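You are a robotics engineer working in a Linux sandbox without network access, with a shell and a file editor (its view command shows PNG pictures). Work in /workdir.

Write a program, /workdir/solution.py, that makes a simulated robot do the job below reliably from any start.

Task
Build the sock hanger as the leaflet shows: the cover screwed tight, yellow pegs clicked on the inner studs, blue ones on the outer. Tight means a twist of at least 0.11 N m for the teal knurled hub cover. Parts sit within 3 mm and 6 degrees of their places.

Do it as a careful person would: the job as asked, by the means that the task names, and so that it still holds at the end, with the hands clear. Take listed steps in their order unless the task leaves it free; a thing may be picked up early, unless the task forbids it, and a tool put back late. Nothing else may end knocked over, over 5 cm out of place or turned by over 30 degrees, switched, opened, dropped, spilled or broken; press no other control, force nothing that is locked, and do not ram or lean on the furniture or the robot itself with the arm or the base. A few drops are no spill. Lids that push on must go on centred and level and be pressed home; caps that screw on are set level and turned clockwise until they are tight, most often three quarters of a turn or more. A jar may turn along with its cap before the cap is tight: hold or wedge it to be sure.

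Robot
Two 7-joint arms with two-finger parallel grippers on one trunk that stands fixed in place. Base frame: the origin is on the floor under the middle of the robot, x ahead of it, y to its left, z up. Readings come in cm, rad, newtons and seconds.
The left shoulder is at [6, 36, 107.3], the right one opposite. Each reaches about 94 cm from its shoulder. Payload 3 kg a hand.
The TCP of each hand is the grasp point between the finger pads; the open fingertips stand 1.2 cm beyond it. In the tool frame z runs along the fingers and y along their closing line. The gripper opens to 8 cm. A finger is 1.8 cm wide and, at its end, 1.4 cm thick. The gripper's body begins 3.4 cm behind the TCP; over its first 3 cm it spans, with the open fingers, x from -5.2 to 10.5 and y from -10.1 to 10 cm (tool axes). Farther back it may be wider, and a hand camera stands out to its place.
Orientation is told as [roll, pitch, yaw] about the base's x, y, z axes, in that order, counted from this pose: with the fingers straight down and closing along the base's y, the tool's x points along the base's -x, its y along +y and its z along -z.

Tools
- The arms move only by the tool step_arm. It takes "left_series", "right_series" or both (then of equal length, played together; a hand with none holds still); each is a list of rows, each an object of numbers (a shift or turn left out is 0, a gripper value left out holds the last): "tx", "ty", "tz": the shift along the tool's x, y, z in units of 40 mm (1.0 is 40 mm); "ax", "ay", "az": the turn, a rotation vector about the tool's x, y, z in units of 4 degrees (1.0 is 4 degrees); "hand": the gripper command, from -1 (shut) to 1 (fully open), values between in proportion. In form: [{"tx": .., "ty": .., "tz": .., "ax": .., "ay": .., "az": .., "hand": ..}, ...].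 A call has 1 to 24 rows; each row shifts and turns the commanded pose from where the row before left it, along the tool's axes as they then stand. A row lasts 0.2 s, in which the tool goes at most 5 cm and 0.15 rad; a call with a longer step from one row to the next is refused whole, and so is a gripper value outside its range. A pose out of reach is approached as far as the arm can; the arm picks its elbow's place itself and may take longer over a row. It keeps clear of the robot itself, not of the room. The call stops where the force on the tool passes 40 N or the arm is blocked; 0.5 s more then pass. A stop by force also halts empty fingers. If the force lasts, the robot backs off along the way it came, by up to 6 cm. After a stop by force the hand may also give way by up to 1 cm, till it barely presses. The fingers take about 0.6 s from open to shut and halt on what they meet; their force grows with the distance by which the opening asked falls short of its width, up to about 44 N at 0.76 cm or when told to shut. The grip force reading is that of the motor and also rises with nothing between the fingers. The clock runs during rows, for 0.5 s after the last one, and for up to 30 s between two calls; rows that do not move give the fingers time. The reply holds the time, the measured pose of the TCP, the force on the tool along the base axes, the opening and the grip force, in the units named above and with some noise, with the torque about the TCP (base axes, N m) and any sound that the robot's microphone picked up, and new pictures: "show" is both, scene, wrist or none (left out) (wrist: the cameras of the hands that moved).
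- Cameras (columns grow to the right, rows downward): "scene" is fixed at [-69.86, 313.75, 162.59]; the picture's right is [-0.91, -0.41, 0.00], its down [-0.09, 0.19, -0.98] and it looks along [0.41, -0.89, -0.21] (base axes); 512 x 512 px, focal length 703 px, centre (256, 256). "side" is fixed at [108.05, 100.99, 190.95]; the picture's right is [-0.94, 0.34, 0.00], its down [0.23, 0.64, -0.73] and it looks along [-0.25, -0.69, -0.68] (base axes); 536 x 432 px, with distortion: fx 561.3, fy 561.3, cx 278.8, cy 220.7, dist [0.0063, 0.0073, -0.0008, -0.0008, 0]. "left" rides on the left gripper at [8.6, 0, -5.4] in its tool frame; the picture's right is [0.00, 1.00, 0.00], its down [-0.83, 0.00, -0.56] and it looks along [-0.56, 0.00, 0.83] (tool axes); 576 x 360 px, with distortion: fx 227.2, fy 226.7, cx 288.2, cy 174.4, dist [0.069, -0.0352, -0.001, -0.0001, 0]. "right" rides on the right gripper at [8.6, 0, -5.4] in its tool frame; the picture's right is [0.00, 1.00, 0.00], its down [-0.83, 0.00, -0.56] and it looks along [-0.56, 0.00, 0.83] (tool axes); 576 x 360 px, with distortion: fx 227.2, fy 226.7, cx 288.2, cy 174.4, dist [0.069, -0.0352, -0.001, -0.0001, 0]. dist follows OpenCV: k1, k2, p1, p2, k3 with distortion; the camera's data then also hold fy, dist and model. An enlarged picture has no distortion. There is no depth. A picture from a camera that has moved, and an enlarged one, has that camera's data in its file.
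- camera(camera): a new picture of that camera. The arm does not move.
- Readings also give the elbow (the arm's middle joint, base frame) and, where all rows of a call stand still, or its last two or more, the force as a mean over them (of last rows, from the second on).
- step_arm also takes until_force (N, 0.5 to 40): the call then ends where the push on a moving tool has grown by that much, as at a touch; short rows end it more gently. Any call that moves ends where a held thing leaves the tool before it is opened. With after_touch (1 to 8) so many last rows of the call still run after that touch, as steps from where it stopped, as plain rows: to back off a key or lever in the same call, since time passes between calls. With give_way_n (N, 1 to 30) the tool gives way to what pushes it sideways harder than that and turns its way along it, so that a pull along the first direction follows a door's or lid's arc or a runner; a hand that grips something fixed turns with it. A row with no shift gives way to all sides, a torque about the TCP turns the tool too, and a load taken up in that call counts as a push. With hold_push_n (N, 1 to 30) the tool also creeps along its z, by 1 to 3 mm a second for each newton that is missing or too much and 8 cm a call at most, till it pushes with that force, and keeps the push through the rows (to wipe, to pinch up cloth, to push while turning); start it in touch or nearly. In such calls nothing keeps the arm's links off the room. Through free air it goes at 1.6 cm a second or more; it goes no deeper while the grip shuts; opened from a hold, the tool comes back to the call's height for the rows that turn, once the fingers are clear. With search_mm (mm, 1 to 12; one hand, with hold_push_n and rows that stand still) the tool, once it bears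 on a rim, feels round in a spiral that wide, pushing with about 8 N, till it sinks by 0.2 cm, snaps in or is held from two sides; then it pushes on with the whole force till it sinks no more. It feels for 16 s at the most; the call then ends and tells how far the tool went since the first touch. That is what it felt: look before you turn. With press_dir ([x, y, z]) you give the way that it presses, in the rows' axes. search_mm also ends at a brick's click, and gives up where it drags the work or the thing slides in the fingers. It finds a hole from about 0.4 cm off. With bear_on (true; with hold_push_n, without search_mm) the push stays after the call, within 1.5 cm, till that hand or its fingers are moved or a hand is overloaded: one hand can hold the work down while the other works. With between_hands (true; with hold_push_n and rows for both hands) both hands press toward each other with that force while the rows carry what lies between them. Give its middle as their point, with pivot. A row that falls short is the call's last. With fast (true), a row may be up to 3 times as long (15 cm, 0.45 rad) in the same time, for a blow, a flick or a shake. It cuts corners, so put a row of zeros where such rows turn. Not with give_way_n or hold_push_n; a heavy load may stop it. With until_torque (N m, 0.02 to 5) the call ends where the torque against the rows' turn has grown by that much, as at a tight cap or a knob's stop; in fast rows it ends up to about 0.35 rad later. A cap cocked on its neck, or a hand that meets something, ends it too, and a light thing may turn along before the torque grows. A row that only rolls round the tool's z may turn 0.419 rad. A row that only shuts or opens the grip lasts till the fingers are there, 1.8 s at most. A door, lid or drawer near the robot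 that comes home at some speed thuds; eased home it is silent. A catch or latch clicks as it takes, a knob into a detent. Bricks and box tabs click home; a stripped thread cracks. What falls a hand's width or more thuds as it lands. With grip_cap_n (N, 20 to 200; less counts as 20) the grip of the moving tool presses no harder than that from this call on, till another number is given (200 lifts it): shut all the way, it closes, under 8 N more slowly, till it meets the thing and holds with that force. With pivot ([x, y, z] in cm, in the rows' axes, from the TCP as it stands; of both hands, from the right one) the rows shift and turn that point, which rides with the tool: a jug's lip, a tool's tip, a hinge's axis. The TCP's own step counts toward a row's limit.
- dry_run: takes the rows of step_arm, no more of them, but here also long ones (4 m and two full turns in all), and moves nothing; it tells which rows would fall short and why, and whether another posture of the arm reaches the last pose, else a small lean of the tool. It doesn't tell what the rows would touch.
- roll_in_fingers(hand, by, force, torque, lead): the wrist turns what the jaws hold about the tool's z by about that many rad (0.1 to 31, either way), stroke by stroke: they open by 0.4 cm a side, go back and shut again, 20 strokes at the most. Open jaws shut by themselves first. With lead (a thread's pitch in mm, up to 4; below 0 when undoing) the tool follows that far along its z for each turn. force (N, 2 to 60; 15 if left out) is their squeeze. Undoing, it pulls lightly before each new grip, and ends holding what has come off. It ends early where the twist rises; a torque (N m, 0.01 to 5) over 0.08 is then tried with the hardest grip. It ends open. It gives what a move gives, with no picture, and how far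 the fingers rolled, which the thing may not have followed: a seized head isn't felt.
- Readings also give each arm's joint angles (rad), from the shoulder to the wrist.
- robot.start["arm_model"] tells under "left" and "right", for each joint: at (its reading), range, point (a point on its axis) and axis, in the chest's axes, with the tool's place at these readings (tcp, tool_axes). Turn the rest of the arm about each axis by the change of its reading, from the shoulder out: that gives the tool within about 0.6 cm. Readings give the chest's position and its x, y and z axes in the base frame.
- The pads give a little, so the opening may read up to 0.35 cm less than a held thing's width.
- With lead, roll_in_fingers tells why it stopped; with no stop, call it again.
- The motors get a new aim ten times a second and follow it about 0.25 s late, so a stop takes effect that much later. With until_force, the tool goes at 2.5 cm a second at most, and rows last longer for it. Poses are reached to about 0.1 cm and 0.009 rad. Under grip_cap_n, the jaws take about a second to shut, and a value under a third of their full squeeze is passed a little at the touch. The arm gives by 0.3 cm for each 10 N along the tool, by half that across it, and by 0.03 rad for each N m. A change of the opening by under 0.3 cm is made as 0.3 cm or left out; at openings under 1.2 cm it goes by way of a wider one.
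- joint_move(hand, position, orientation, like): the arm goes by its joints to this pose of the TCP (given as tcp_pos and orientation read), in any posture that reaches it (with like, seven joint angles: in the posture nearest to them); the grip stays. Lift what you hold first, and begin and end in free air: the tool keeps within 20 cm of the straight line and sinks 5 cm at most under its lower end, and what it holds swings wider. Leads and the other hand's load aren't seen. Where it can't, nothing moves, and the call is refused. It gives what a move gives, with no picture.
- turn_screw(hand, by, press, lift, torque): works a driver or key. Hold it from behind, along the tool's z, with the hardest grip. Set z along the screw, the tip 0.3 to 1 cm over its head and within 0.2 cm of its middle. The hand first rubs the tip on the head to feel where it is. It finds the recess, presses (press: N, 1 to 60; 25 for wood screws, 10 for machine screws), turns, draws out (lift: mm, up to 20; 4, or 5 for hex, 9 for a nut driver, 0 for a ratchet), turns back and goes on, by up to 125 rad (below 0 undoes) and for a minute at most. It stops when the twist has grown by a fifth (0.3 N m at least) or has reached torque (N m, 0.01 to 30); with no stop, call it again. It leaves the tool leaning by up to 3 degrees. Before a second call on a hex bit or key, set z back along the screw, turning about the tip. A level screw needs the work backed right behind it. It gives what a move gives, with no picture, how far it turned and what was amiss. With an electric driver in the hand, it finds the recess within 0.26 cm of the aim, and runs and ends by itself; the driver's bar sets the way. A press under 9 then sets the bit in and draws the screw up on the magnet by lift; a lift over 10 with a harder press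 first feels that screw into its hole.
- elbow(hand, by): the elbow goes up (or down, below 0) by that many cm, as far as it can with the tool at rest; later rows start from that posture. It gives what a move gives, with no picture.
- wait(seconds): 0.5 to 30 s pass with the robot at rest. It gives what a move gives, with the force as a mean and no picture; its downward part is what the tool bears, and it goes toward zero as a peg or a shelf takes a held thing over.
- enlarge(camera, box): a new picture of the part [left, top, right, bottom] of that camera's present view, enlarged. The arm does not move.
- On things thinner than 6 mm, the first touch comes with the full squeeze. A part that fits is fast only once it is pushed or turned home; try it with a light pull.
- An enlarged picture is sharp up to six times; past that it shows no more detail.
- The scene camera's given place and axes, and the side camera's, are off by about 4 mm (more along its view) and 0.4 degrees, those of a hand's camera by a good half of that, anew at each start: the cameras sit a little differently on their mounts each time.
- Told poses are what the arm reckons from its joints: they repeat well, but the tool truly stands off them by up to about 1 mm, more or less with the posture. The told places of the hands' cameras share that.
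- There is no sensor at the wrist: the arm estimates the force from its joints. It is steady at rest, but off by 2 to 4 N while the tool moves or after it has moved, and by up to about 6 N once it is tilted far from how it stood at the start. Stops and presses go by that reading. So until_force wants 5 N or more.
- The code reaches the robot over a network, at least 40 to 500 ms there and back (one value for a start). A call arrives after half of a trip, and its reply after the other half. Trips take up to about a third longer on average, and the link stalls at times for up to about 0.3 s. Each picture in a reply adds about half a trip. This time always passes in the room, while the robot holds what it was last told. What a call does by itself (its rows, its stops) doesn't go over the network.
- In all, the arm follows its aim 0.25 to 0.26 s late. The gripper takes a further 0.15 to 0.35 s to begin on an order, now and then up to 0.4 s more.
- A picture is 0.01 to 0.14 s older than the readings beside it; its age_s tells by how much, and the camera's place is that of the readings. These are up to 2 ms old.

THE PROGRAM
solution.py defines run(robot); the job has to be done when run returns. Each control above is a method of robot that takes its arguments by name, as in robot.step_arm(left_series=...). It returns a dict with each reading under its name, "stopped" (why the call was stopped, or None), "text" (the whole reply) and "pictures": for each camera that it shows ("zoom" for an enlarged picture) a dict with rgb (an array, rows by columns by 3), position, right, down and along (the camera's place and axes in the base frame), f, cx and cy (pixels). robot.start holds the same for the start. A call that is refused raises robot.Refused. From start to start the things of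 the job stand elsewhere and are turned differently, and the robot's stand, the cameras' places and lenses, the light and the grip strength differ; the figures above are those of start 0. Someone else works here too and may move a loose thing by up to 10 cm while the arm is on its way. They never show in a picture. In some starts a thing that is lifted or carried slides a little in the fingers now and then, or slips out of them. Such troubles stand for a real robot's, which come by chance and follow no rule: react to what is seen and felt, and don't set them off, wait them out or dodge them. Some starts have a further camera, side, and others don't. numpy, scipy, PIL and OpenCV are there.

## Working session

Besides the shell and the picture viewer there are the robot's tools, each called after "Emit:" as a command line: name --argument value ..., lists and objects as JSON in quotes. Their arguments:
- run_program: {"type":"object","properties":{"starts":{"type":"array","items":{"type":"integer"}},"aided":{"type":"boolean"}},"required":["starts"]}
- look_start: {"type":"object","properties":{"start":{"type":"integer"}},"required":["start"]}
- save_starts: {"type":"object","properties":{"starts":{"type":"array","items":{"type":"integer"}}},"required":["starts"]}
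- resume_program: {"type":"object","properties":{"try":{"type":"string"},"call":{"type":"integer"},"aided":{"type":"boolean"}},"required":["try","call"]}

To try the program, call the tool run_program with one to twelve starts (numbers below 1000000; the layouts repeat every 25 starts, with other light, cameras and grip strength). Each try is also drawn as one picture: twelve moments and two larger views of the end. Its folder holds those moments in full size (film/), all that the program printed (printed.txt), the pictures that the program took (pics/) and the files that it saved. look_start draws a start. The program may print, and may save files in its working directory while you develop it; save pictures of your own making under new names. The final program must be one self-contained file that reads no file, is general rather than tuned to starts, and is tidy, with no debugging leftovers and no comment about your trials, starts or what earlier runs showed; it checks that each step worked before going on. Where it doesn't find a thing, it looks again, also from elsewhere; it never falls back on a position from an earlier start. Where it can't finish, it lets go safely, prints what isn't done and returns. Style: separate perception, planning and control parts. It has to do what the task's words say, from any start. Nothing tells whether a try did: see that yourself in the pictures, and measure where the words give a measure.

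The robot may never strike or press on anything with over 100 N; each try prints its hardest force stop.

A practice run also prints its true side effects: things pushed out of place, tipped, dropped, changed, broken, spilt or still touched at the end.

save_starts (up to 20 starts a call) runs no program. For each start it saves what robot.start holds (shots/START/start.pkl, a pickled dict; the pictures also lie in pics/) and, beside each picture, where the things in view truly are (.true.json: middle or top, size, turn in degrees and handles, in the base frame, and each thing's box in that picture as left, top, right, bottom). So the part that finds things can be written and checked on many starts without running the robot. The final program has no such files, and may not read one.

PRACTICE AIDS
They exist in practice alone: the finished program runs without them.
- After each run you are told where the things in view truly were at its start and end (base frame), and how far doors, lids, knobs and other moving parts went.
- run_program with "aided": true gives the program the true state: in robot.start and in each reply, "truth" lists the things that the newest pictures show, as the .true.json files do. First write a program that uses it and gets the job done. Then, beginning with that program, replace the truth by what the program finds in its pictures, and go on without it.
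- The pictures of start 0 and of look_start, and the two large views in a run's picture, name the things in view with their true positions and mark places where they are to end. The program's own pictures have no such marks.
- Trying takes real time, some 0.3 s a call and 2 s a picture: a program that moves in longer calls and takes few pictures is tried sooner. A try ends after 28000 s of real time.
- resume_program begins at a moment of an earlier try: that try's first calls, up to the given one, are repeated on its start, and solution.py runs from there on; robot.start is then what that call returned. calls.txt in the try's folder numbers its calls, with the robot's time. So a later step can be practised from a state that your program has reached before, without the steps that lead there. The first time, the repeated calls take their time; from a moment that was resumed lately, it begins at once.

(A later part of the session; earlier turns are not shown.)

```bash
cd /workdir && cat src/42_bench.py src/45_plan.py
```

```text
class Bench:
    """What is known to be on the table, and which places of the hanger are filled."""

    def __init__(self):
        self.table = self.top = self.backdrop = self.hub = self.board = None
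        self.loose = []
        self.filled = set()
        self.skews = [0.0] * SPOKES

    def seat(self, kind, spoke=0):
        return self.hub.pose @ seat_frame(kind, spoke, self.skews[spoke])

    def vacant(self, kind):
        return [k for k in range(1 if kind == "cover" else SPOKES) if (kind, k) not in self.filled]

    def supply(self, kind):
        return [thing for thing in self.loose if thing.kind == kind]

    def fitted(self):
        return [Thing(kind, self.seat(kind, spoke)) for kind, spoke in sorted(self.filled)]

    def others(self):
        """Everything but the hanger."""
        return self.loose + [self.board] * (self.board is not None)

    def things(self, without=None):
        return [thing for thing in [self.hub] + self.fitted() + self.others() if thing is not without]

    def blockers(self, target):
        """The things that may hide a part of the target."""
        return [(thing.shape, thing.pose) for thing in self.things(target) if thing.kind != "board"
                and 0.6 < np.linalg.norm(thing.middle - target.middle) < 16]

    def relevel(self, table):
        """Takes a better measure of the table's height."""
        for thing in self.others():
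            thing.pose = shifted(thing.pose, z=table - self.table)
        self.table = table

    def read(self, survey, held=None):
        """Takes over what a survey shows; tells whether it holds the hub."""
        pose = survey.hub()
        if pose is None:
            return False
        self.read_hub(survey, pose)
        self.top, self.backdrop = survey.top, survey.backdrop
        wanted = {kind: len(self.vacant(kind)) - (kind == held) for kind in ("arm", "cover", *STUDS)}
        self.loose = [Thing("cover", survey.cover(self.hub.pose))] if wanted["cover"] else []
        spared = [thing.outline for thing in self.fitted() if thing.kind == "arm"]
        self.loose += [Thing("arm", pose) for pose in survey.bars(wanted["arm"], spared)]
        pose = survey.board()
        self.board = None if pose is None else Thing("board", pose)
        if self.board:
            self.loose += filter(None, (survey.standing_peg(pose @ frame(pin)) for pin in BOARD_PINS))
        return True

    def read_hub(self, survey, pose):
        self.hub, self.loose = Thing("hub", pose), []
        views = survey.nearest_views(self.hub.middle, 4)
        if self.table is None:
            pose = fit_pose(HUB, pose, views, (1, 1, 1, 0, 0, 0.02), (0.6, 0.45) + STAGES).pose
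            self.table = survey.table = pose[2, 3]
        self.hub.pose = fit_pose(HUB_OUTLINE, pose, [view.tints() for view in views], (1, 1, 0, 0, 0, 0.1),
                                 (0.45,) + STAGES, self.blockers(self.hub)).pose

    def read_hanger(self, view):
        """Corrects the hub's pose and the skews of its arms from a picture of the whole; tells whether all of them show."""
        hub, tints = self.hub, view.tints()
        blockers = [(thing.shape, thing.pose) for thing in self.fitted()]
        start = search_pose(HUB_OUTLINE, hub.pose, tints, (0.3, 0.3, 0, 0, 0, 1.0), 0.3, blockers, lever=9)
        hub.pose = start
        blockers = [(thing.shape, thing.pose) for thing in self.fitted()]
        fit = fit_pose(HUB_OUTLINE, start, [tints], (0.5, 0.5, 0, 0, 0, 0.1), blockers=blockers)
        hub.pose, supports = fit.pose, [fit.support]
        for spoke in range(SPOKES):
            arm = Thing("arm", hub.pose @ spoke_frame(spoke))
            start = search_pose(ARM, arm.pose, view, (0, 0, 0, 0, 0, 0.08), 0.2, self.blockers(arm), lever=ARM_END)
            fit = fit_pose(ARM, start, [view], (0.06, 0.06, 0, 0, 0, 0.05), blockers=self.blockers(arm))
            self.skews[spoke] = wrap(yaw_of(fit.pose) - yaw_of(arm.pose))
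            supports.append(fit.support)
        return supports


# ============================================================================
# Planning
# ============================================================================

FINGERS_DOWN = np.diag([-1.0, 1.0, -1.0])
CAMERA_IN_TOOL = frame((8.6, 0, -5.4), np.array([[0, 1, 0], [-0.8267, 0, -0.5626], [-0.5626, 0, 0.8267]]).T)
ALL_ROUND = np.radians(np.arange(0, 360, 15))
ARM_HOLD, KNOB_HOLD, PEG_HOLD = 3.3, 2.0, 4.7


def tool_pose(position, yaw, lean=0.0):
    """Fingers down, the camera on the side opposite to `yaw`; a lean lifts the camera's side."""
    return frame(position, rotation((0, 0, yaw)) @ rotation((0, lean, 0)) @ FINGERS_DOWN)


def tool_angles(pose):
    """The yaw and the lean of a tool pose."""
    yaw = math.atan2(-pose[0, 1], pose[1, 1])
    return yaw, math.atan2(-heading(yaw) @ pose[:2, 2], -pose[2, 2])


def vantage(point, yaw, lean, distance):
    """The tool pose from which the camera looks straight at a point."""
    camera = tool_pose((0, 0, 0), yaw, lean) @ CAMERA_IN_TOOL
    return tool_pose(point - apply(camera, (0, 0, distance)), yaw, lean)


class Reach:
    """Where one arm can put its tool."""

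    def __init__(self, shoulder):
        self.shoulder = shoulder
        self.sign = math.copysign(1.0, shoulder[1])

    def middle_yaw(self, position):
        """The tool's yaw at which the last joint stands in the middle of its range."""
        return math.atan2(position[1] - self.shoulder[1], position[0] - self.shoulder[0]) - 0.785 * self.sign

    def wrist_turn(self, pose):
        return wrap(tool_angles(pose)[0] - self.middle_yaw(pose[:3, 3]))

    def slack(self, pose):
        """How many cm are left before the arm is stretched."""
        flange = pose[:3, 3] - 20.7 * pose[:3, 2] - self.shoulder
        along = flange @ pose[:3, 2]
        return 71.9 - math.hypot(math.sqrt(max(flange @ flange - along ** 2, 0.0)) - 8.8, along)

    def strain(self, pose):
        """A cost that grows toward the arm's limits and is infinite beyond them."""
        slack, turn = self.slack(pose), abs(self.wrist_turn(pose))
        if slack < 0.9 or turn > 2.72:
            return math.inf
        return 0.4 * max(3.5 - slack, 0) + 2 * max(turn - 2.4, 0)

    def drawn_in(self, pose, slack=1.5):
        """The pose, moved toward the shoulder as far as it takes to reach it."""
        toward = self.shoulder[:2] - pose[:2, 3]
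        for _ in range(200):
            if self.slack(pose) >= slack:
                break
            pose = shifted(pose, *(0.2 * toward / np.linalg.norm(toward)))
        return pose

    def path(self, start, goal, step):
        """Poses from start to goal, turning the wrist the way that its range allows."""
        (yaw0, lean0), (yaw1, lean1) = tool_angles(start), tool_angles(goal)
        turn = self.wrist_turn(goal) - self.wrist_turn(start) + self.middle_yaw(goal[:3, 3]) - self.middle_yaw(start[:3, 3])
        rolls = [rotvec(tool_pose(p[:3, 3], *tool_angles(p))[:3, :3].T @ p[:3, :3]) for p in (start, goal)]
        shift = goal[:3, 3] - start[:3, 3]
        angle = math.hypot(turn, lean1 - lean0) + np.linalg.norm(rolls[1] - rolls[0])
        count = max(1, math.ceil(np.linalg.norm(shift) / step), math.ceil(angle / min(0.14, 0.06 * step)))
        slack = min(self.slack(start), self.slack(goal), 1.8) - 0.3
        while True:
            poses = [self.drawn_in(tool_pose(start[:3, 3] + t * shift, yaw0 + t * turn, lean0 + t * (lean1 - lean0))
                                   @ frame(axes=rotation(rolls[0] + t * (rolls[1] - rolls[0]))), slack)
                     for t in np.arange(1, count + 1) / count]
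            if all(gap(a, b)[0] < 4.9 for a, b in zip([start] + poses, poses)):
                return poses
            count += 2


class Terrain:
    """The heights of the table and of some things on it, each widened by a margin."""

    def __init__(self, bench, things, margin):
        heights = np.zeros(MAP_SIZE, np.float32)
        pieces = [apply(thing.pose, piece) for thing in things for piece in thing.shape.pieces]
        for piece in sorted(pieces, key=lambda points: points[:, 2].max()):
            map_paint(heights, hull_of(piece), float(piece[:, 2].max() - bench.table))
        self.table = bench.table
        self.heights = cv2.dilate(np.maximum(heights, bench.backdrop), map_disc(2 * margin + 0.1))

    def clearance(self, points):
        return float((points[:, 2] - self.table - map_value(self.heights, points)).min())

    def bare(self, points):
        return not map_value(self.heights, points).any()

    def elbow_room(self):
        """A map of the distance to the nearest thing."""
        return MAP_CELL * cv2.distanceTransform((self.heights == 0).astype(np.uint8), cv2.DIST_L2, 5)


class Grip:
    """A way to hold a part: the tool's pose in the part's frame, the jaws' opening before and their width on it."""

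    def __init__(self, pose, opening, width, cost=0.0):
        self.pose, self.opening, self.width, self.cost = pose, opening, width, cost


def tip_height(lean):
    """How far the TCP stands above the lowest corner of the fingertips."""
    return FINGERTIP * math.cos(lean) + FINGER_HALF * abs(math.sin(lean))


def side_grip(along=ARM_HOLD, yaw=0.0, lean=0.0, cost=0.0):
    return Grip(tool_pose((along, 0, 0.55 + tip_height(lean)), yaw, lean), 2.4, 1.33, cost)


def stud_grip(yaw, lean):
    corner = np.append(0.45 * heading(yaw) + (STUDS["yellow"], 0), ARM_SIDE + 0.12)
    position = corner - apply(tool_pose((0, 0, 0), yaw, lean), (-FINGER_HALF, 0, FINGERTIP))
    return Grip(tool_pose(position, yaw, lean), 2.2, 0.5, 3 + 6 * lean)


def knob_grip(yaw, lean=0.0):
    return Grip(tool_pose((0, 0, KNOB_HOLD + 0.5 * abs(lean)), yaw, lean), 4.6, 3.08, 8 * abs(lean))


PEG_GRIPS = [Grip(tool_pose((0, 0, PEG_HOLD), yaw, lean), 2.7, 1.65, 8 * abs(lean))
             for yaw in (math.pi / 2, -math.pi / 2) for lean in np.arange(-0.25, 0.51, 0.05)]
PEG_GRIPS += [Grip(tool_pose((0, 0, PEG_HOLD), yaw), 2.3, 1.14, 2.0) for yaw in (0, math.pi)]
CARRY_GRIPS = {
    "hub": [Grip(tool_pose((0, 0, 1.75 + tip_height(lean)), yaw, lean), 3.0, 0.72, 8 * lean)
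            for yaw in ALL_ROUND for lean in (0.0, 0.1, 0.2, 0.3, 0.4)],
    "arm": [side_grip(along, yaw, lean, abs(along - ARM_MIDDLE) / 4 + 5 * lean)
            for along in (ARM_MIDDLE, 3.3, 8.6, 1.0, 11.0) for yaw in (0, math.pi) for lean in (0.0, 0.2, 0.4)]
    + [stud_grip(yaw, lean) for yaw in ALL_ROUND for lean in np.arange(0.1, 0.75, 0.07)],
    "cover": [knob_grip(yaw, lean) for yaw in ALL_ROUND for lean in (0.0, 0.15, 0.3, 0.45)],
    "yellow": PEG_GRIPS,
    "blue": PEG_GRIPS,
}
FIT_GRIPS = {"arm": [side_grip()], "cover": [knob_grip(yaw) for yaw in ALL_ROUND], "yellow": PEG_GRIPS, "blue": PEG_GRIPS}
# The knob of the screwed-on cover, held so that the gripper's body lies between two spokes and
# the camera rides above the pegs.
HANGER_GRIPS = [Grip(tool_pose((0, 0, ARM_SIDE + 2.2), k * math.pi / 3, 0.13), 4.6, 3.08) for k in range(SPOKES)]


class Transfer:
    """A plan: this hand takes that thing by this grip and brings it to the goal."""

    def __init__(self, cost, hand, thing, grip, goal, spoke):
        self.cost, self.hand, self.thing, self.grip, self.goal, self.spoke = cost, hand, thing, grip, goal, spoke


def plan_transfer(hands, thing, grips, goals, at_start, at_goal):
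    """The cheapest way to bring a thing to one of the goals, given as (pose, cost, spoke); None if there is none."""
    options = []
    for hand, grip in itertools.product(hands, grips):
        start = thing.pose @ grip.pose
        cost = grip.cost + hand.reach.strain(start)
        if cost == math.inf or start[2, 2] > -0.6:
            continue
        turn = hand.reach.wrist_turn(start)
        cost += 0.1 * abs(turn - hand.reach.wrist_turn(hand.pose))
        for goal, extra, spoke in goals:
            end = goal @ grip.pose
            total = cost + extra + hand.reach.strain(end) + 0.15 * abs(hand.reach.wrist_turn(end) - turn)
            if total < math.inf:
                options.append(Transfer(total, hand, thing, grip, goal, spoke))
    for option in sorted(options, key=lambda option: option.cost):
        points = apply(option.grip.pose, gripper_cloud(option.grip.opening))
        if at_start.clearance(apply(thing.pose, points)) > 0.1 and at_goal.clearance(apply(option.goal, points)) > 0.1:
            return option
    return None


def cheapest(plans):
    return min(filter(None, plans), key=lambda plan: plan.cost, default=None)


def distance_to(thing, point):
    return -depth_in(thing.outline, point)


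def footprint(things):
    return np.vstack([apply(thing.pose, thing.shape.cloud) for thing in things])


def plan_fitting(bench, hand, thing):
    """How to bring a loose part to a vacant place of the hanger, or None."""
    goals = []
    around = Terrain(bench, [other for other in bench.others() if other is not thing], 0.6)
    for spoke in bench.vacant(thing.kind):
        seat = bench.seat(thing.kind, spoke)
        if thing.kind == "cover":
            goals += [(seat @ flat_frame(0, 0, 0, yaw), 0.0, spoke) for yaw in ALL_ROUND[::3]]
        elif thing.kind == "arm" and around.bare(apply(seat, ARM.cloud)):
            goals.append((seat, 0.05 * distance_to(thing, bench.hub.middle), spoke))
        elif thing.kind in STUDS and depth_in(bench.top, seat[:2, 3]) > 1.0:
            goals += [(seat @ flat_frame(0, 0, 0, yaw), 0.0, spoke) for yaw in (0, math.pi)]
    at_start = Terrain(bench, bench.things(thing), 0.2)
    at_goal = at_start if thing.kind in STUDS else around
    return plan_transfer([hand], thing, FIT_GRIPS[thing.kind], goals, at_start, at_goal)


def free_spots(bench, hand, thing, site):
    """Places, as goals, where a thing lies clear of the hanger's site and the hand can take it for fitting."""
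    around = Terrain(bench, bench.things(thing), 1.0)
    grips = FIT_GRIPS[thing.kind]
    yaws = [yaw_of(thing.pose)] + [-math.pi / 2, math.pi / 2, 0.0] * (thing.kind != "cover")
    spots = []
    for x, y, yaw in itertools.product(np.arange(54.0, 84.0, 2.5), np.arange(-46.0, 52.0, 2.5), yaws):
        pose = flat_frame(x, y, bench.table, yaw)
        points = apply(pose, thing.shape.cloud)
        if (np.linalg.norm(points[:, :2] - site[:2, 3], axis=1).min() > STAR_RADIUS + 2.5 and around.bare(points)
                and min(depth_in(bench.top, p) for p in hull_of(points)) > 2):
            way = np.linalg.norm(apply(pose, thing.shape.corners.mean(0)) - thing.corners.mean(0))
            spots.append((pose, 0.1 * way + abs(wrap(yaw - yaws[0])), None))
    spots.sort(key=lambda spot: spot[1])
    usable = (spot for spot in spots if any(
        hand.reach.strain(spot[0] @ grip.pose) < 0.3
        and around.clearance(apply(spot[0] @ grip.pose, gripper_cloud(grip.opening))) > 0.1 for grip in grips))
    return list(itertools.islice(usable, 25))


def site_cost(bench, left, right, pose, room):
    """How ill a pose of the hub suits the work that is left; `room` maps the distance to what must stay."""
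    centre = pose[:3, 3]
    spare, inside = map_value(room, centre) - STAR_RADIUS, depth_in(bench.top, centre)
    if spare < 0.7 or inside < 9:
        return math.inf
    knob = tool_pose(centre + (ARM_SIDE + KNOB_HOLD) * UP, right.middle_yaw(centre))
    cost = 2 * max(2.5 - spare, 0) + 0.5 * max(STAR_RADIUS - 1 - inside, 0) + 3 * right.strain(knob)
    cost += sum(left.strain(pose @ spoke_frame(k) @ FIT_GRIPS["arm"][0].pose) for k in bench.vacant("arm"))
    return cost


def standing_room(bench):
    """The distance to the things that are not to be moved out of the way."""
    return Terrain(bench, [thing for thing in bench.others() if thing.kind == "board"], 0).elbow_room()


def plan_site(bench, left, right):
    """The pose of the hub at which both hands can work on the hanger and it has room to turn, or None."""
    room = standing_room(bench)
    around = Terrain(bench, bench.others(), 1.0)
    now = bench.hub.pose
    sites = []
    for x, y in itertools.product(np.arange(60.0, 73.0), np.arange(-8.0, 20.0)):
        crowd = sum(np.clip(STAR_RADIUS + 1 - distance_to(thing, (x, y)), 0, 12) * (0.04 if thing.kind == "arm" else 0.2)
                    for thing in bench.loose)
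        poses = [flat_frame(x, y, now[2, 3], yaw) for yaw in np.radians(np.arange(0, 60, 5))]
        costs = [site_cost(bench, left, right, pose, room) for pose in poses]
        if min(costs) < math.inf:
            sites.append((min(costs) + crowd + 0.02 * math.dist((x, y), now[:2, 3]), poses[int(np.argmin(costs))]))
    options = []
    for cost, site in sorted(sites, key=lambda site: site[0])[:30]:
        for k in range(SPOKES):
            pose = site @ flat_frame(0, 0, 0, k * math.pi / 3)
            points = apply(pose @ inverse(now), footprint([bench.hub] + bench.fitted()))
            overhang = max(-min(depth_in(bench.top, p) for p in hull_of(points)), 0)
            turn = abs(wrap(yaw_of(pose) - yaw_of(now)))
            options.append((cost + site_cost(bench, left, right, pose, room) + 0.3 * turn + 0.2 * overhang
                            + 3 * (not around.bare(points)), pose))
    cost, pose = min(options, key=lambda option: option[0], default=(math.inf, None))
    return pose if cost < math.inf else None


def plan_turn(bench, hand, kind):
    """The pose to which to turn the hanger so that many vacant studs of a kind come within reach, or None."""
    def easy(seat):
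        tools = [seat @ tool_pose((0, 0, PEG_HOLD), yaw) for yaw in (math.pi / 2, -math.pi / 2)]
        return depth_in(bench.top, seat[:2, 3]) > 2 and min(map(hand.reach.strain, tools)) < 0.3

    def merit(pose):
        counts = {colour: sum(easy(pose @ seat_frame(colour, k)) for k in bench.vacant(colour)) for colour in STUDS}
        return 10 * counts[kind] + sum(counts.values()) - 0.2 * gap(bench.hub.pose, pose)[1]

    poses = [bench.hub.pose @ flat_frame(0, 0, 0, angle) for angle in np.radians(np.arange(-175, 180, 10)) if abs(angle) > 0.2]
    for pose in sorted(poses, key=merit, reverse=True):
        turned = copy.copy(bench)
        turned.hub = Thing("hub", pose)
        plan = cheapest(plan_fitting(turned, hand, thing) for thing in bench.supply(kind))
        if plan and hand.reach.strain(plan.goal @ plan.grip.pose) < 0.6 and depth_in(bench.top, plan.goal[:2, 3]) > 2:
            return pose
    return None


def plan_route(reach, start, goal, points, terrain):
    """Waypoints up, across and down that keep the tool's points above the terrain."""
    level = max(pose[2, 3] + 0.9 - terrain.clearance(apply(pose, points)) for pose in [start] + reach.path(start, goal, 1.2))
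    route = [shifted(pose, z=level - pose[2, 3]) for pose in (start, goal) if level > pose[2, 3] + 0.05]
    return route + [goal]
```

```bash
cd /workdir && cat src/50_control.py src/55_handling.py
```

```text
# ============================================================================
# Control
# ============================================================================

FULL_OPENING = 8.0


class Mishap(Exception):
    """A step did not go as planned; the table has to be looked over again."""


class Load:
    """A thing in the jaws, with its pose in the tool's frame."""

    def __init__(self, thing, held, grip):
        self.thing, self.held, self.grip = thing, held, grip


class Hand:
    """One arm with its gripper and camera."""

    def __init__(self, rig, side):
        self.rig, self.side = rig, side
        start = rig.reading
        self.reach = Reach(np.array(start["chest position"]) + start["arm_model"][side]["point"][0])
        self.lens = start["pictures"][side]
        self.mount, self.calibrated = np.zeros(6), False
        self.bias, self.offset, self.skew = np.zeros(3), np.zeros(3), np.eye(3)
        self.load = None

    def read(self, name):
        return self.rig.reading[f"{self.side}_{name}"]

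    @property
    def position(self):
        return self.read("tcp_pos") + self.offset + self.bias

    @property
    def pose(self):
        """The tool's pose as read, brought in line with the camera's place in the last picture."""
        turn = Rotation.from_euler("xyz", self.read("orientation")).as_matrix()
        return frame(self.position, self.skew @ turn @ FINGERS_DOWN)

    @property
    def width(self):
        return self.read("grip_width")

    @property
    def push(self):
        """The force with which the tool presses down."""
        return self.read("force")[2]

    @property
    def twisted(self):
        """Whether the upper arm has rolled so far that the shoulder's joints may run out of range."""
        return abs(self.read("joint angles")[2]) > 1.0

    @property
    def load_pose(self):
        return self.pose @ self.load.held

    def tool_for(self, pose):
        """The tool's pose that puts the load at this pose."""
        return pose @ inverse(self.load.held)

    def step(self, rows, **options):
        """Plays rows; tells whether nothing stopped them and none fell short."""
        reply = self.rig.call("step_arm", **{f"{self.side}_series": rows}, **options)
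        return not reply["stopped"] and "out of reach" not in reply["text"]

    def move(self, *goals, step=4.5, opening=None, **options):
        """Goes through the poses by `step` cm a row, halting at each; tells whether nothing stopped it."""
        poses = [self.pose]
        for goal in goals:
            poses += self.reach.path(poses[-1], goal, step) + [goal]
        poses.pop()
        for first in range(1, len(poses), 24):
            rows, last = [], poses[first - 1]
            for pose in poses[first:first + 24]:
                change = inverse(last) @ pose
                values = np.concatenate([change[:3, 3] / 4, np.degrees(rotvec(change[:3, :3])) / 4])
                rows.append(dict(zip(("tx", "ty", "tz", "ax", "ay", "az"), map(float, values))))
                if opening is not None:
                    rows[-1]["hand"] = 2 * opening / FULL_OPENING - 1
                last = pose
            if not self.step(rows, **options):
                return False
        return True

    def nudge(self, x=0.0, y=0.0, z=0.0, step=0.5):
        """Shifts the commanded pose along the base axes, whatever the tool bears on."""
        count = min(max(1, math.ceil(math.hypot(x, y, z) / step)), 23)
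        shift = self.pose[:3, :3].T @ (x, y, z) / (4 * count)
        return self.step([dict(zip(("tx", "ty", "tz"), map(float, shift)))] * count + [{}])

    def settle(self, pose):
        """Brings the load to a pose as closely as the arm can."""
        if not self.move(self.tool_for(pose), step=1.5):
            raise Mishap(f"the {self.load.thing.kind} part cannot be brought to its place")
        for _ in range(4):
            error = pose[:3, 3] - self.load_pose[:3, 3]
            if math.hypot(*error[:2]) < 0.055 and abs(error[2]) < 0.08:
                break
            self.nudge(*(0.7 * error))

    def roll(self, angle, step, **options):
        """Turns the tool about its own axis, clockwise as seen from behind it."""
        count = math.ceil(abs(angle) / step)
        return self.step([{"az": math.degrees(angle) / (4 * count)}] * count, **options)

    def untwist(self, pose):
        """Goes to a pose in free air by the joints, in the posture with the elbow straight up."""
        out = pose[:2, 3] - self.reach.shoulder[:2]
        like = [-self.reach.sign * math.atan2(out[1], out[0]), 0.2, 0.0, 2.0, 0.0, 1.0, -1.0]
        self.rig.call("joint_move", hand=self.side, position=pose[:3, 3].tolist(),
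                      orientation=[0.0, 0.0, tool_angles(pose)[0]], like=like)

    def open(self, opening):
        self.step([{"hand": 2 * opening / FULL_OPENING - 1}])

    def view_of(self, picture):
        view = View(dict(picture, position=picture["position"] + self.bias), self.mount)
        view.tool = view.told @ inverse(CAMERA_IN_TOOL)
        view.blockers = [(Shape(screens=gripper_pieces(self.width)), view.tool)]
        self.offset = self.offset + view.tool[:3, 3] - self.position
        self.skew = rotation(rotvec(view.tool[:3, :3] @ self.pose[:3, :3].T @ self.skew))
        return view

    def picture(self):
        return self.view_of(self.rig.call("camera", camera=self.side)["pictures"][self.side])

    def close_up(self, points, border=0.5):
        """An enlarged picture that holds these points."""
        camera = self.pose @ CAMERA_IN_TOOL
        wide = View(dict(self.lens, position=camera[:3, 3], right=camera[:3, 0], down=camera[:3, 1],
                         along=camera[:3, 2]), self.mount)
        pixels = np.clip(wide.project(points), 0, wide.size)
        half = np.ptp(pixels, axis=0) / 2 + border * wide.scale(np.mean(points, axis=0))
        half = wide.size / 2 * np.clip((2 * half / wide.size).max(), 1 / 6, 1)
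        middle = np.clip((pixels.min(0) + pixels.max(0)) / 2, half, wide.size - half)
        corners = [int(v) for v in np.concatenate([middle - half, middle + half]).round()]
        return self.view_of(self.rig.call("enlarge", camera=self.side, box=corners)["pictures"]["zoom"])


class Rig:
    """The robot with its latest readings."""

    def __init__(self, robot):
        self.robot, self.reading = robot, dict(robot.start)
        self.left, self.right = self.hands = Hand(self, "left"), Hand(self, "right")

    def call(self, name, **arguments):
        try:
            reply = getattr(self.robot, name)(**arguments)
        except self.robot.Refused as refusal:
            raise Mishap(f"the robot refused a call: {refusal}") from None
        self.reading.update(reply)
        return reply

    def heard(self, sound):
        return any(line.startswith("heard") and sound in line for line in self.reading["text"].splitlines())


class Sighting:
    """How a kind of part is looked for close up: how far off it may be, and what counts as seen."""

    def __init__(self, spans, sigma, least):
        self.spans, self.sigma, self.least = spans, sigma, least

    def fit(self, shape, pose, view, basis, blockers=()):
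        start = search_pose(shape, pose, view, self.spans, 0.11, blockers, basis)
        fits = [fit_pose(shape, start, [view], self.sigma, blockers=blockers, basis=basis)]
        if fits[0].support < 0.8:
            fits.append(fit_pose(shape, pose, [view], self.sigma, blockers=blockers, basis=basis))
        return max(fits, key=lambda fit: fit.support)


# A resting part may be off along its own axes; a held one slides between the pads and tips about their line.
RESTING = {
    "hub": Sighting((0.9, 0.9, 0, 0, 0, 0.1), (1, 1, 0.25, 0, 0, 0.2), 0.55),
    "arm": Sighting((0.7, 0.7, 0, 0, 0, 0.08), (2, 2, 0.05, 0, 0, 0.3), 0.62),
    "cover": Sighting((0.9, 0.9, 0, 0, 0, 0), ROUND, 0.55),
    "yellow": Sighting((0.7, 0.7, 0, 0, 0, 0.1), (1, 1, 0.05, 0.01, 0.01, 0.2), 0.55),
}
RESTING["blue"] = RESTING["yellow"]
HELD = Sighting((0.55, 0, 0.33, 0, 0.2, 0), (0.3, 0.1, 0.12, 0.01, 0.08, 0.015), 0.55)


class Handler:
    """Looking at things, taking them and putting them down."""

    # Camera places over the table as (x, y to the hand's own side); the later rounds look from elsewhere.
    SURVEY_ROUNDS = (((82, 21), (65, 21)), ((80, 42), (70, 42), (70, 4)), ((80, 10), (74, 30), (62, 8)))
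    SURVEY_HEIGHT, HOVER = 108.0, 5.5

    def __init__(self, robot):
        self.rig, self.bench = Rig(robot), Bench()

    # Getting about

    def travel(self, hand, goal, opening=None):
        """Goes to a pose over whatever stands in the way, by way of the parking place if the posture needs it."""
        points = gripper_cloud(round(max(hand.width, opening or 0) + 0.1, 1))
        if hand.load:
            points = np.vstack([points, apply(hand.load.held, hand.load.thing.shape.cloud)])
        terrain = Terrain(self.bench, self.bench.things(), 1.2)
        self.make_way(hand)
        if hand.twisted and not hand.load:
            self.park(hand)
        for _ in range(2):
            route = plan_route(hand.reach, hand.pose, goal, points, terrain)
            arrived = hand.move(*route, step=3.5 if hand.load else 4.5, opening=opening)
            if hand.load:
                self.check_grip(hand)
            if arrived:
                return
            if self.rig.reading["stopped"]:
                break
            self.park(hand)
        raise Mishap(f"the {hand.side} hand did not get to where it was sent")

    def rise(self, hand, level):
        if hand.position[2] < level:
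            hand.move(shifted(hand.pose, z=level - hand.position[2]), step=3)

    def park(self, hand):
        place = np.array([58.0, 64.0 * hand.reach.sign, self.SURVEY_HEIGHT - 6])
        pose = tool_pose(place, hand.reach.middle_yaw(place) - 0.6 * hand.reach.sign)
        if np.linalg.norm(hand.position - place) > 3:
            self.rise(hand, place[2] - 8)
            hand.move(pose)
        if abs(hand.read("joint angles")[2]) > 0.5 or np.linalg.norm(hand.position - place) > 3:
            hand.untwist(pose)

    def make_way(self, hand):
        for other in self.rig.hands:
            if other is not hand:
                self.park(other)

    # Looking

    def survey_views(self, places):
        views = []
        for hand in sorted(self.rig.hands, key=lambda hand: abs(hand.position[1])):
            self.make_way(hand)
            self.rise(hand, self.SURVEY_HEIGHT - 14)
            for x, y in places:
                pose = vantage(np.array([x, y * hand.reach.sign, self.SURVEY_HEIGHT]), math.pi, 0.6, 0)
                hand.move(pose, opening=None if hand.load else FULL_OPENING)
                views.append(hand.picture())
                if hand.load:
                    views[-1].blockers.append((hand.load.thing.shape, views[-1].tool @ hand.load.held))
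        return views

    def take_stock(self):
        """Finds the hub and all parts that are still to be fitted, from more places while some are missing."""
        bench, views, found = self.bench, [], False
        held = next((hand.load.thing.kind for hand in self.rig.hands if hand.load), None)
        for places in self.SURVEY_ROUNDS:
            views += self.survey_views(places)
            found = bench.read(Survey(views, bench.table), held)
            if found and all(len(bench.supply(kind)) + (kind == held) >= len(bench.vacant(kind)) for kind in FIT_GRIPS):
                return
        if not found:
            raise Mishap("the hub is not to be seen")

    def locate(self, thing, view, blockers=()):
        """Corrects the pose of a resting thing from a close picture."""
        sighting, basis = RESTING[thing.kind], frame((ARM_MIDDLE if thing.kind == "arm" else 0, 0, 0))
        fit = sighting.fit(thing.shape, thing.pose, view, basis, self.bench.blockers(thing) + list(blockers))
        if fit.support < sighting.least:
            raise Mishap(f"the {thing.kind} part is not where it was")
        thing.pose = fit.pose

    def locate_load(self, hand):
        """Corrects the pose of the load in the jaws; returns it as something that hides what lies behind."""
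        load = hand.load
        points = apply(load.held, load.thing.shape.corners)
        view = hand.close_up(apply(hand.pose, points[points[:, 0] > -4]), 0.7)
        fit = HELD.fit(load.thing.shape, view.tool @ load.held, view, inverse(load.held))
        if fit.support < HELD.least:
            raise Mishap(f"the {load.thing.kind} part has shifted in the jaws")
        load.held = inverse(view.tool) @ fit.pose
        return [(load.thing.shape, fit.pose)]

    def calibrate(self, hand):
        """Finds how the camera sits on its mount, from pictures of the hub from four sides."""
        hub, reach = self.bench.hub, hand.reach
        before, views, poses = hub.pose, [], []
        for turn, lean in ((1.9, 0.0), (0.5, -0.25), (-0.9, 0.0), (-2.1, 0.45)):
            yaw = reach.middle_yaw(hub.middle) + turn * reach.sign
            self.travel(hand, reach.drawn_in(shifted(vantage(hub.pose[:3, 3] + UP, yaw, lean, 16), *heading(yaw))), 5.0)
            views.append(hand.close_up(hub.corners, 0.9))
            self.locate(hub, views[-1])
            poses.append(hub.pose)
        mount, hub.pose = fit_mount(HUB, poses, views, hand.mount)
        if rate_pose(HUB, hub.pose, views, self.bench.blockers(hub)).support < 0.65:
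            raise Mishap("the pictures of the hub do not agree")
        if any(other.calibrated for other in self.rig.hands):
            hand.bias = hand.bias + (0, 0, before[2, 3] - hub.pose[2, 3])
            hub.pose[2, 3] = before[2, 3]
        self.bench.relevel(hub.pose[2, 3])
        hand.mount, hand.calibrated = mount, True

    # Taking and putting down

    def check_grip(self, hand):
        if abs(hand.width - hand.load.grip.width) > 0.3:
            raise Mishap(f"the {hand.load.thing.kind} part is not in the jaws")

    def take(self, plan, replan):
        """Looks at the thing close up and grips it; `replan` plans anew if it lies otherwise than thought."""
        for _ in range(3):
            hand, thing, grip = plan.hand, plan.thing, plan.grip
            self.travel(hand, shifted(thing.pose @ grip.pose, z=self.HOVER), grip.opening)
            before = thing.pose
            self.locate(thing, hand.close_up(thing.corners, 0.9))
            distance, angle = gap(before, thing.pose)
            if distance < 0.9 and angle < 0.12 and hand.reach.slack(thing.pose @ grip.pose) > 0.4:
                break
            plan = replan()
            if plan is None:
                raise Mishap(f"the {thing.kind} part cannot be taken where it lies")
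        else:
            raise Mishap(f"the {plan.thing.kind} part does not keep its place")
        self.close_on(hand, thing, grip)
        return plan

    def close_on(self, hand, thing, grip):
        target = thing.pose @ grip.pose
        if not hand.move(shifted(target, z=2.5), target, step=1.5, until_force=11):
            raise Mishap(f"the fingers met something over the {thing.kind} part")
        error = target[:3, 3] - hand.position
        if np.linalg.norm(error) > 0.16:
            hand.nudge(*(0.8 * error))
        hand.open(0)
        hand.load = Load(thing, inverse(hand.pose) @ thing.pose, grip)
        if thing in self.bench.loose:
            self.bench.loose.remove(thing)
        self.check_grip(hand)

    def let_go(self, hand, lift=3.5):
        opening = hand.load.grip.opening
        hand.load = None
        hand.open(opening)
        hand.move(shifted(hand.pose, z=lift), step=2)

    def put_down(self, hand, goal):
        thing = hand.load.thing
        self.travel(hand, hand.tool_for(shifted(goal, z=0.8)))
        hand.move(hand.tool_for(shifted(goal, z=-0.03)), step=0.4, until_force=9)
        thing.pose = goal
        if thing is not self.bench.hub:
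            self.bench.loose.append(thing)
        self.let_go(hand)

    def fitter(self, kind):
        return self.rig.left if kind == "arm" else self.rig.right

    def set_aside(self, thing, site):
        """Lays a loose thing where it is out of the way and within easy reach."""
        def replan():
            terrain = Terrain(self.bench, self.bench.things(thing), 0.2)
            spots = free_spots(self.bench, self.fitter(thing.kind), thing, site)
            hands = [hand for hand in self.rig.hands if hand.calibrated] or self.rig.hands
            return plan_transfer(hands, thing, CARRY_GRIPS[thing.kind], spots, terrain, terrain)

        plan = replan()
        if plan is None:
            return False
        plan = self.take(plan, replan)
        self.put_down(plan.hand, plan.goal)
        return True
```

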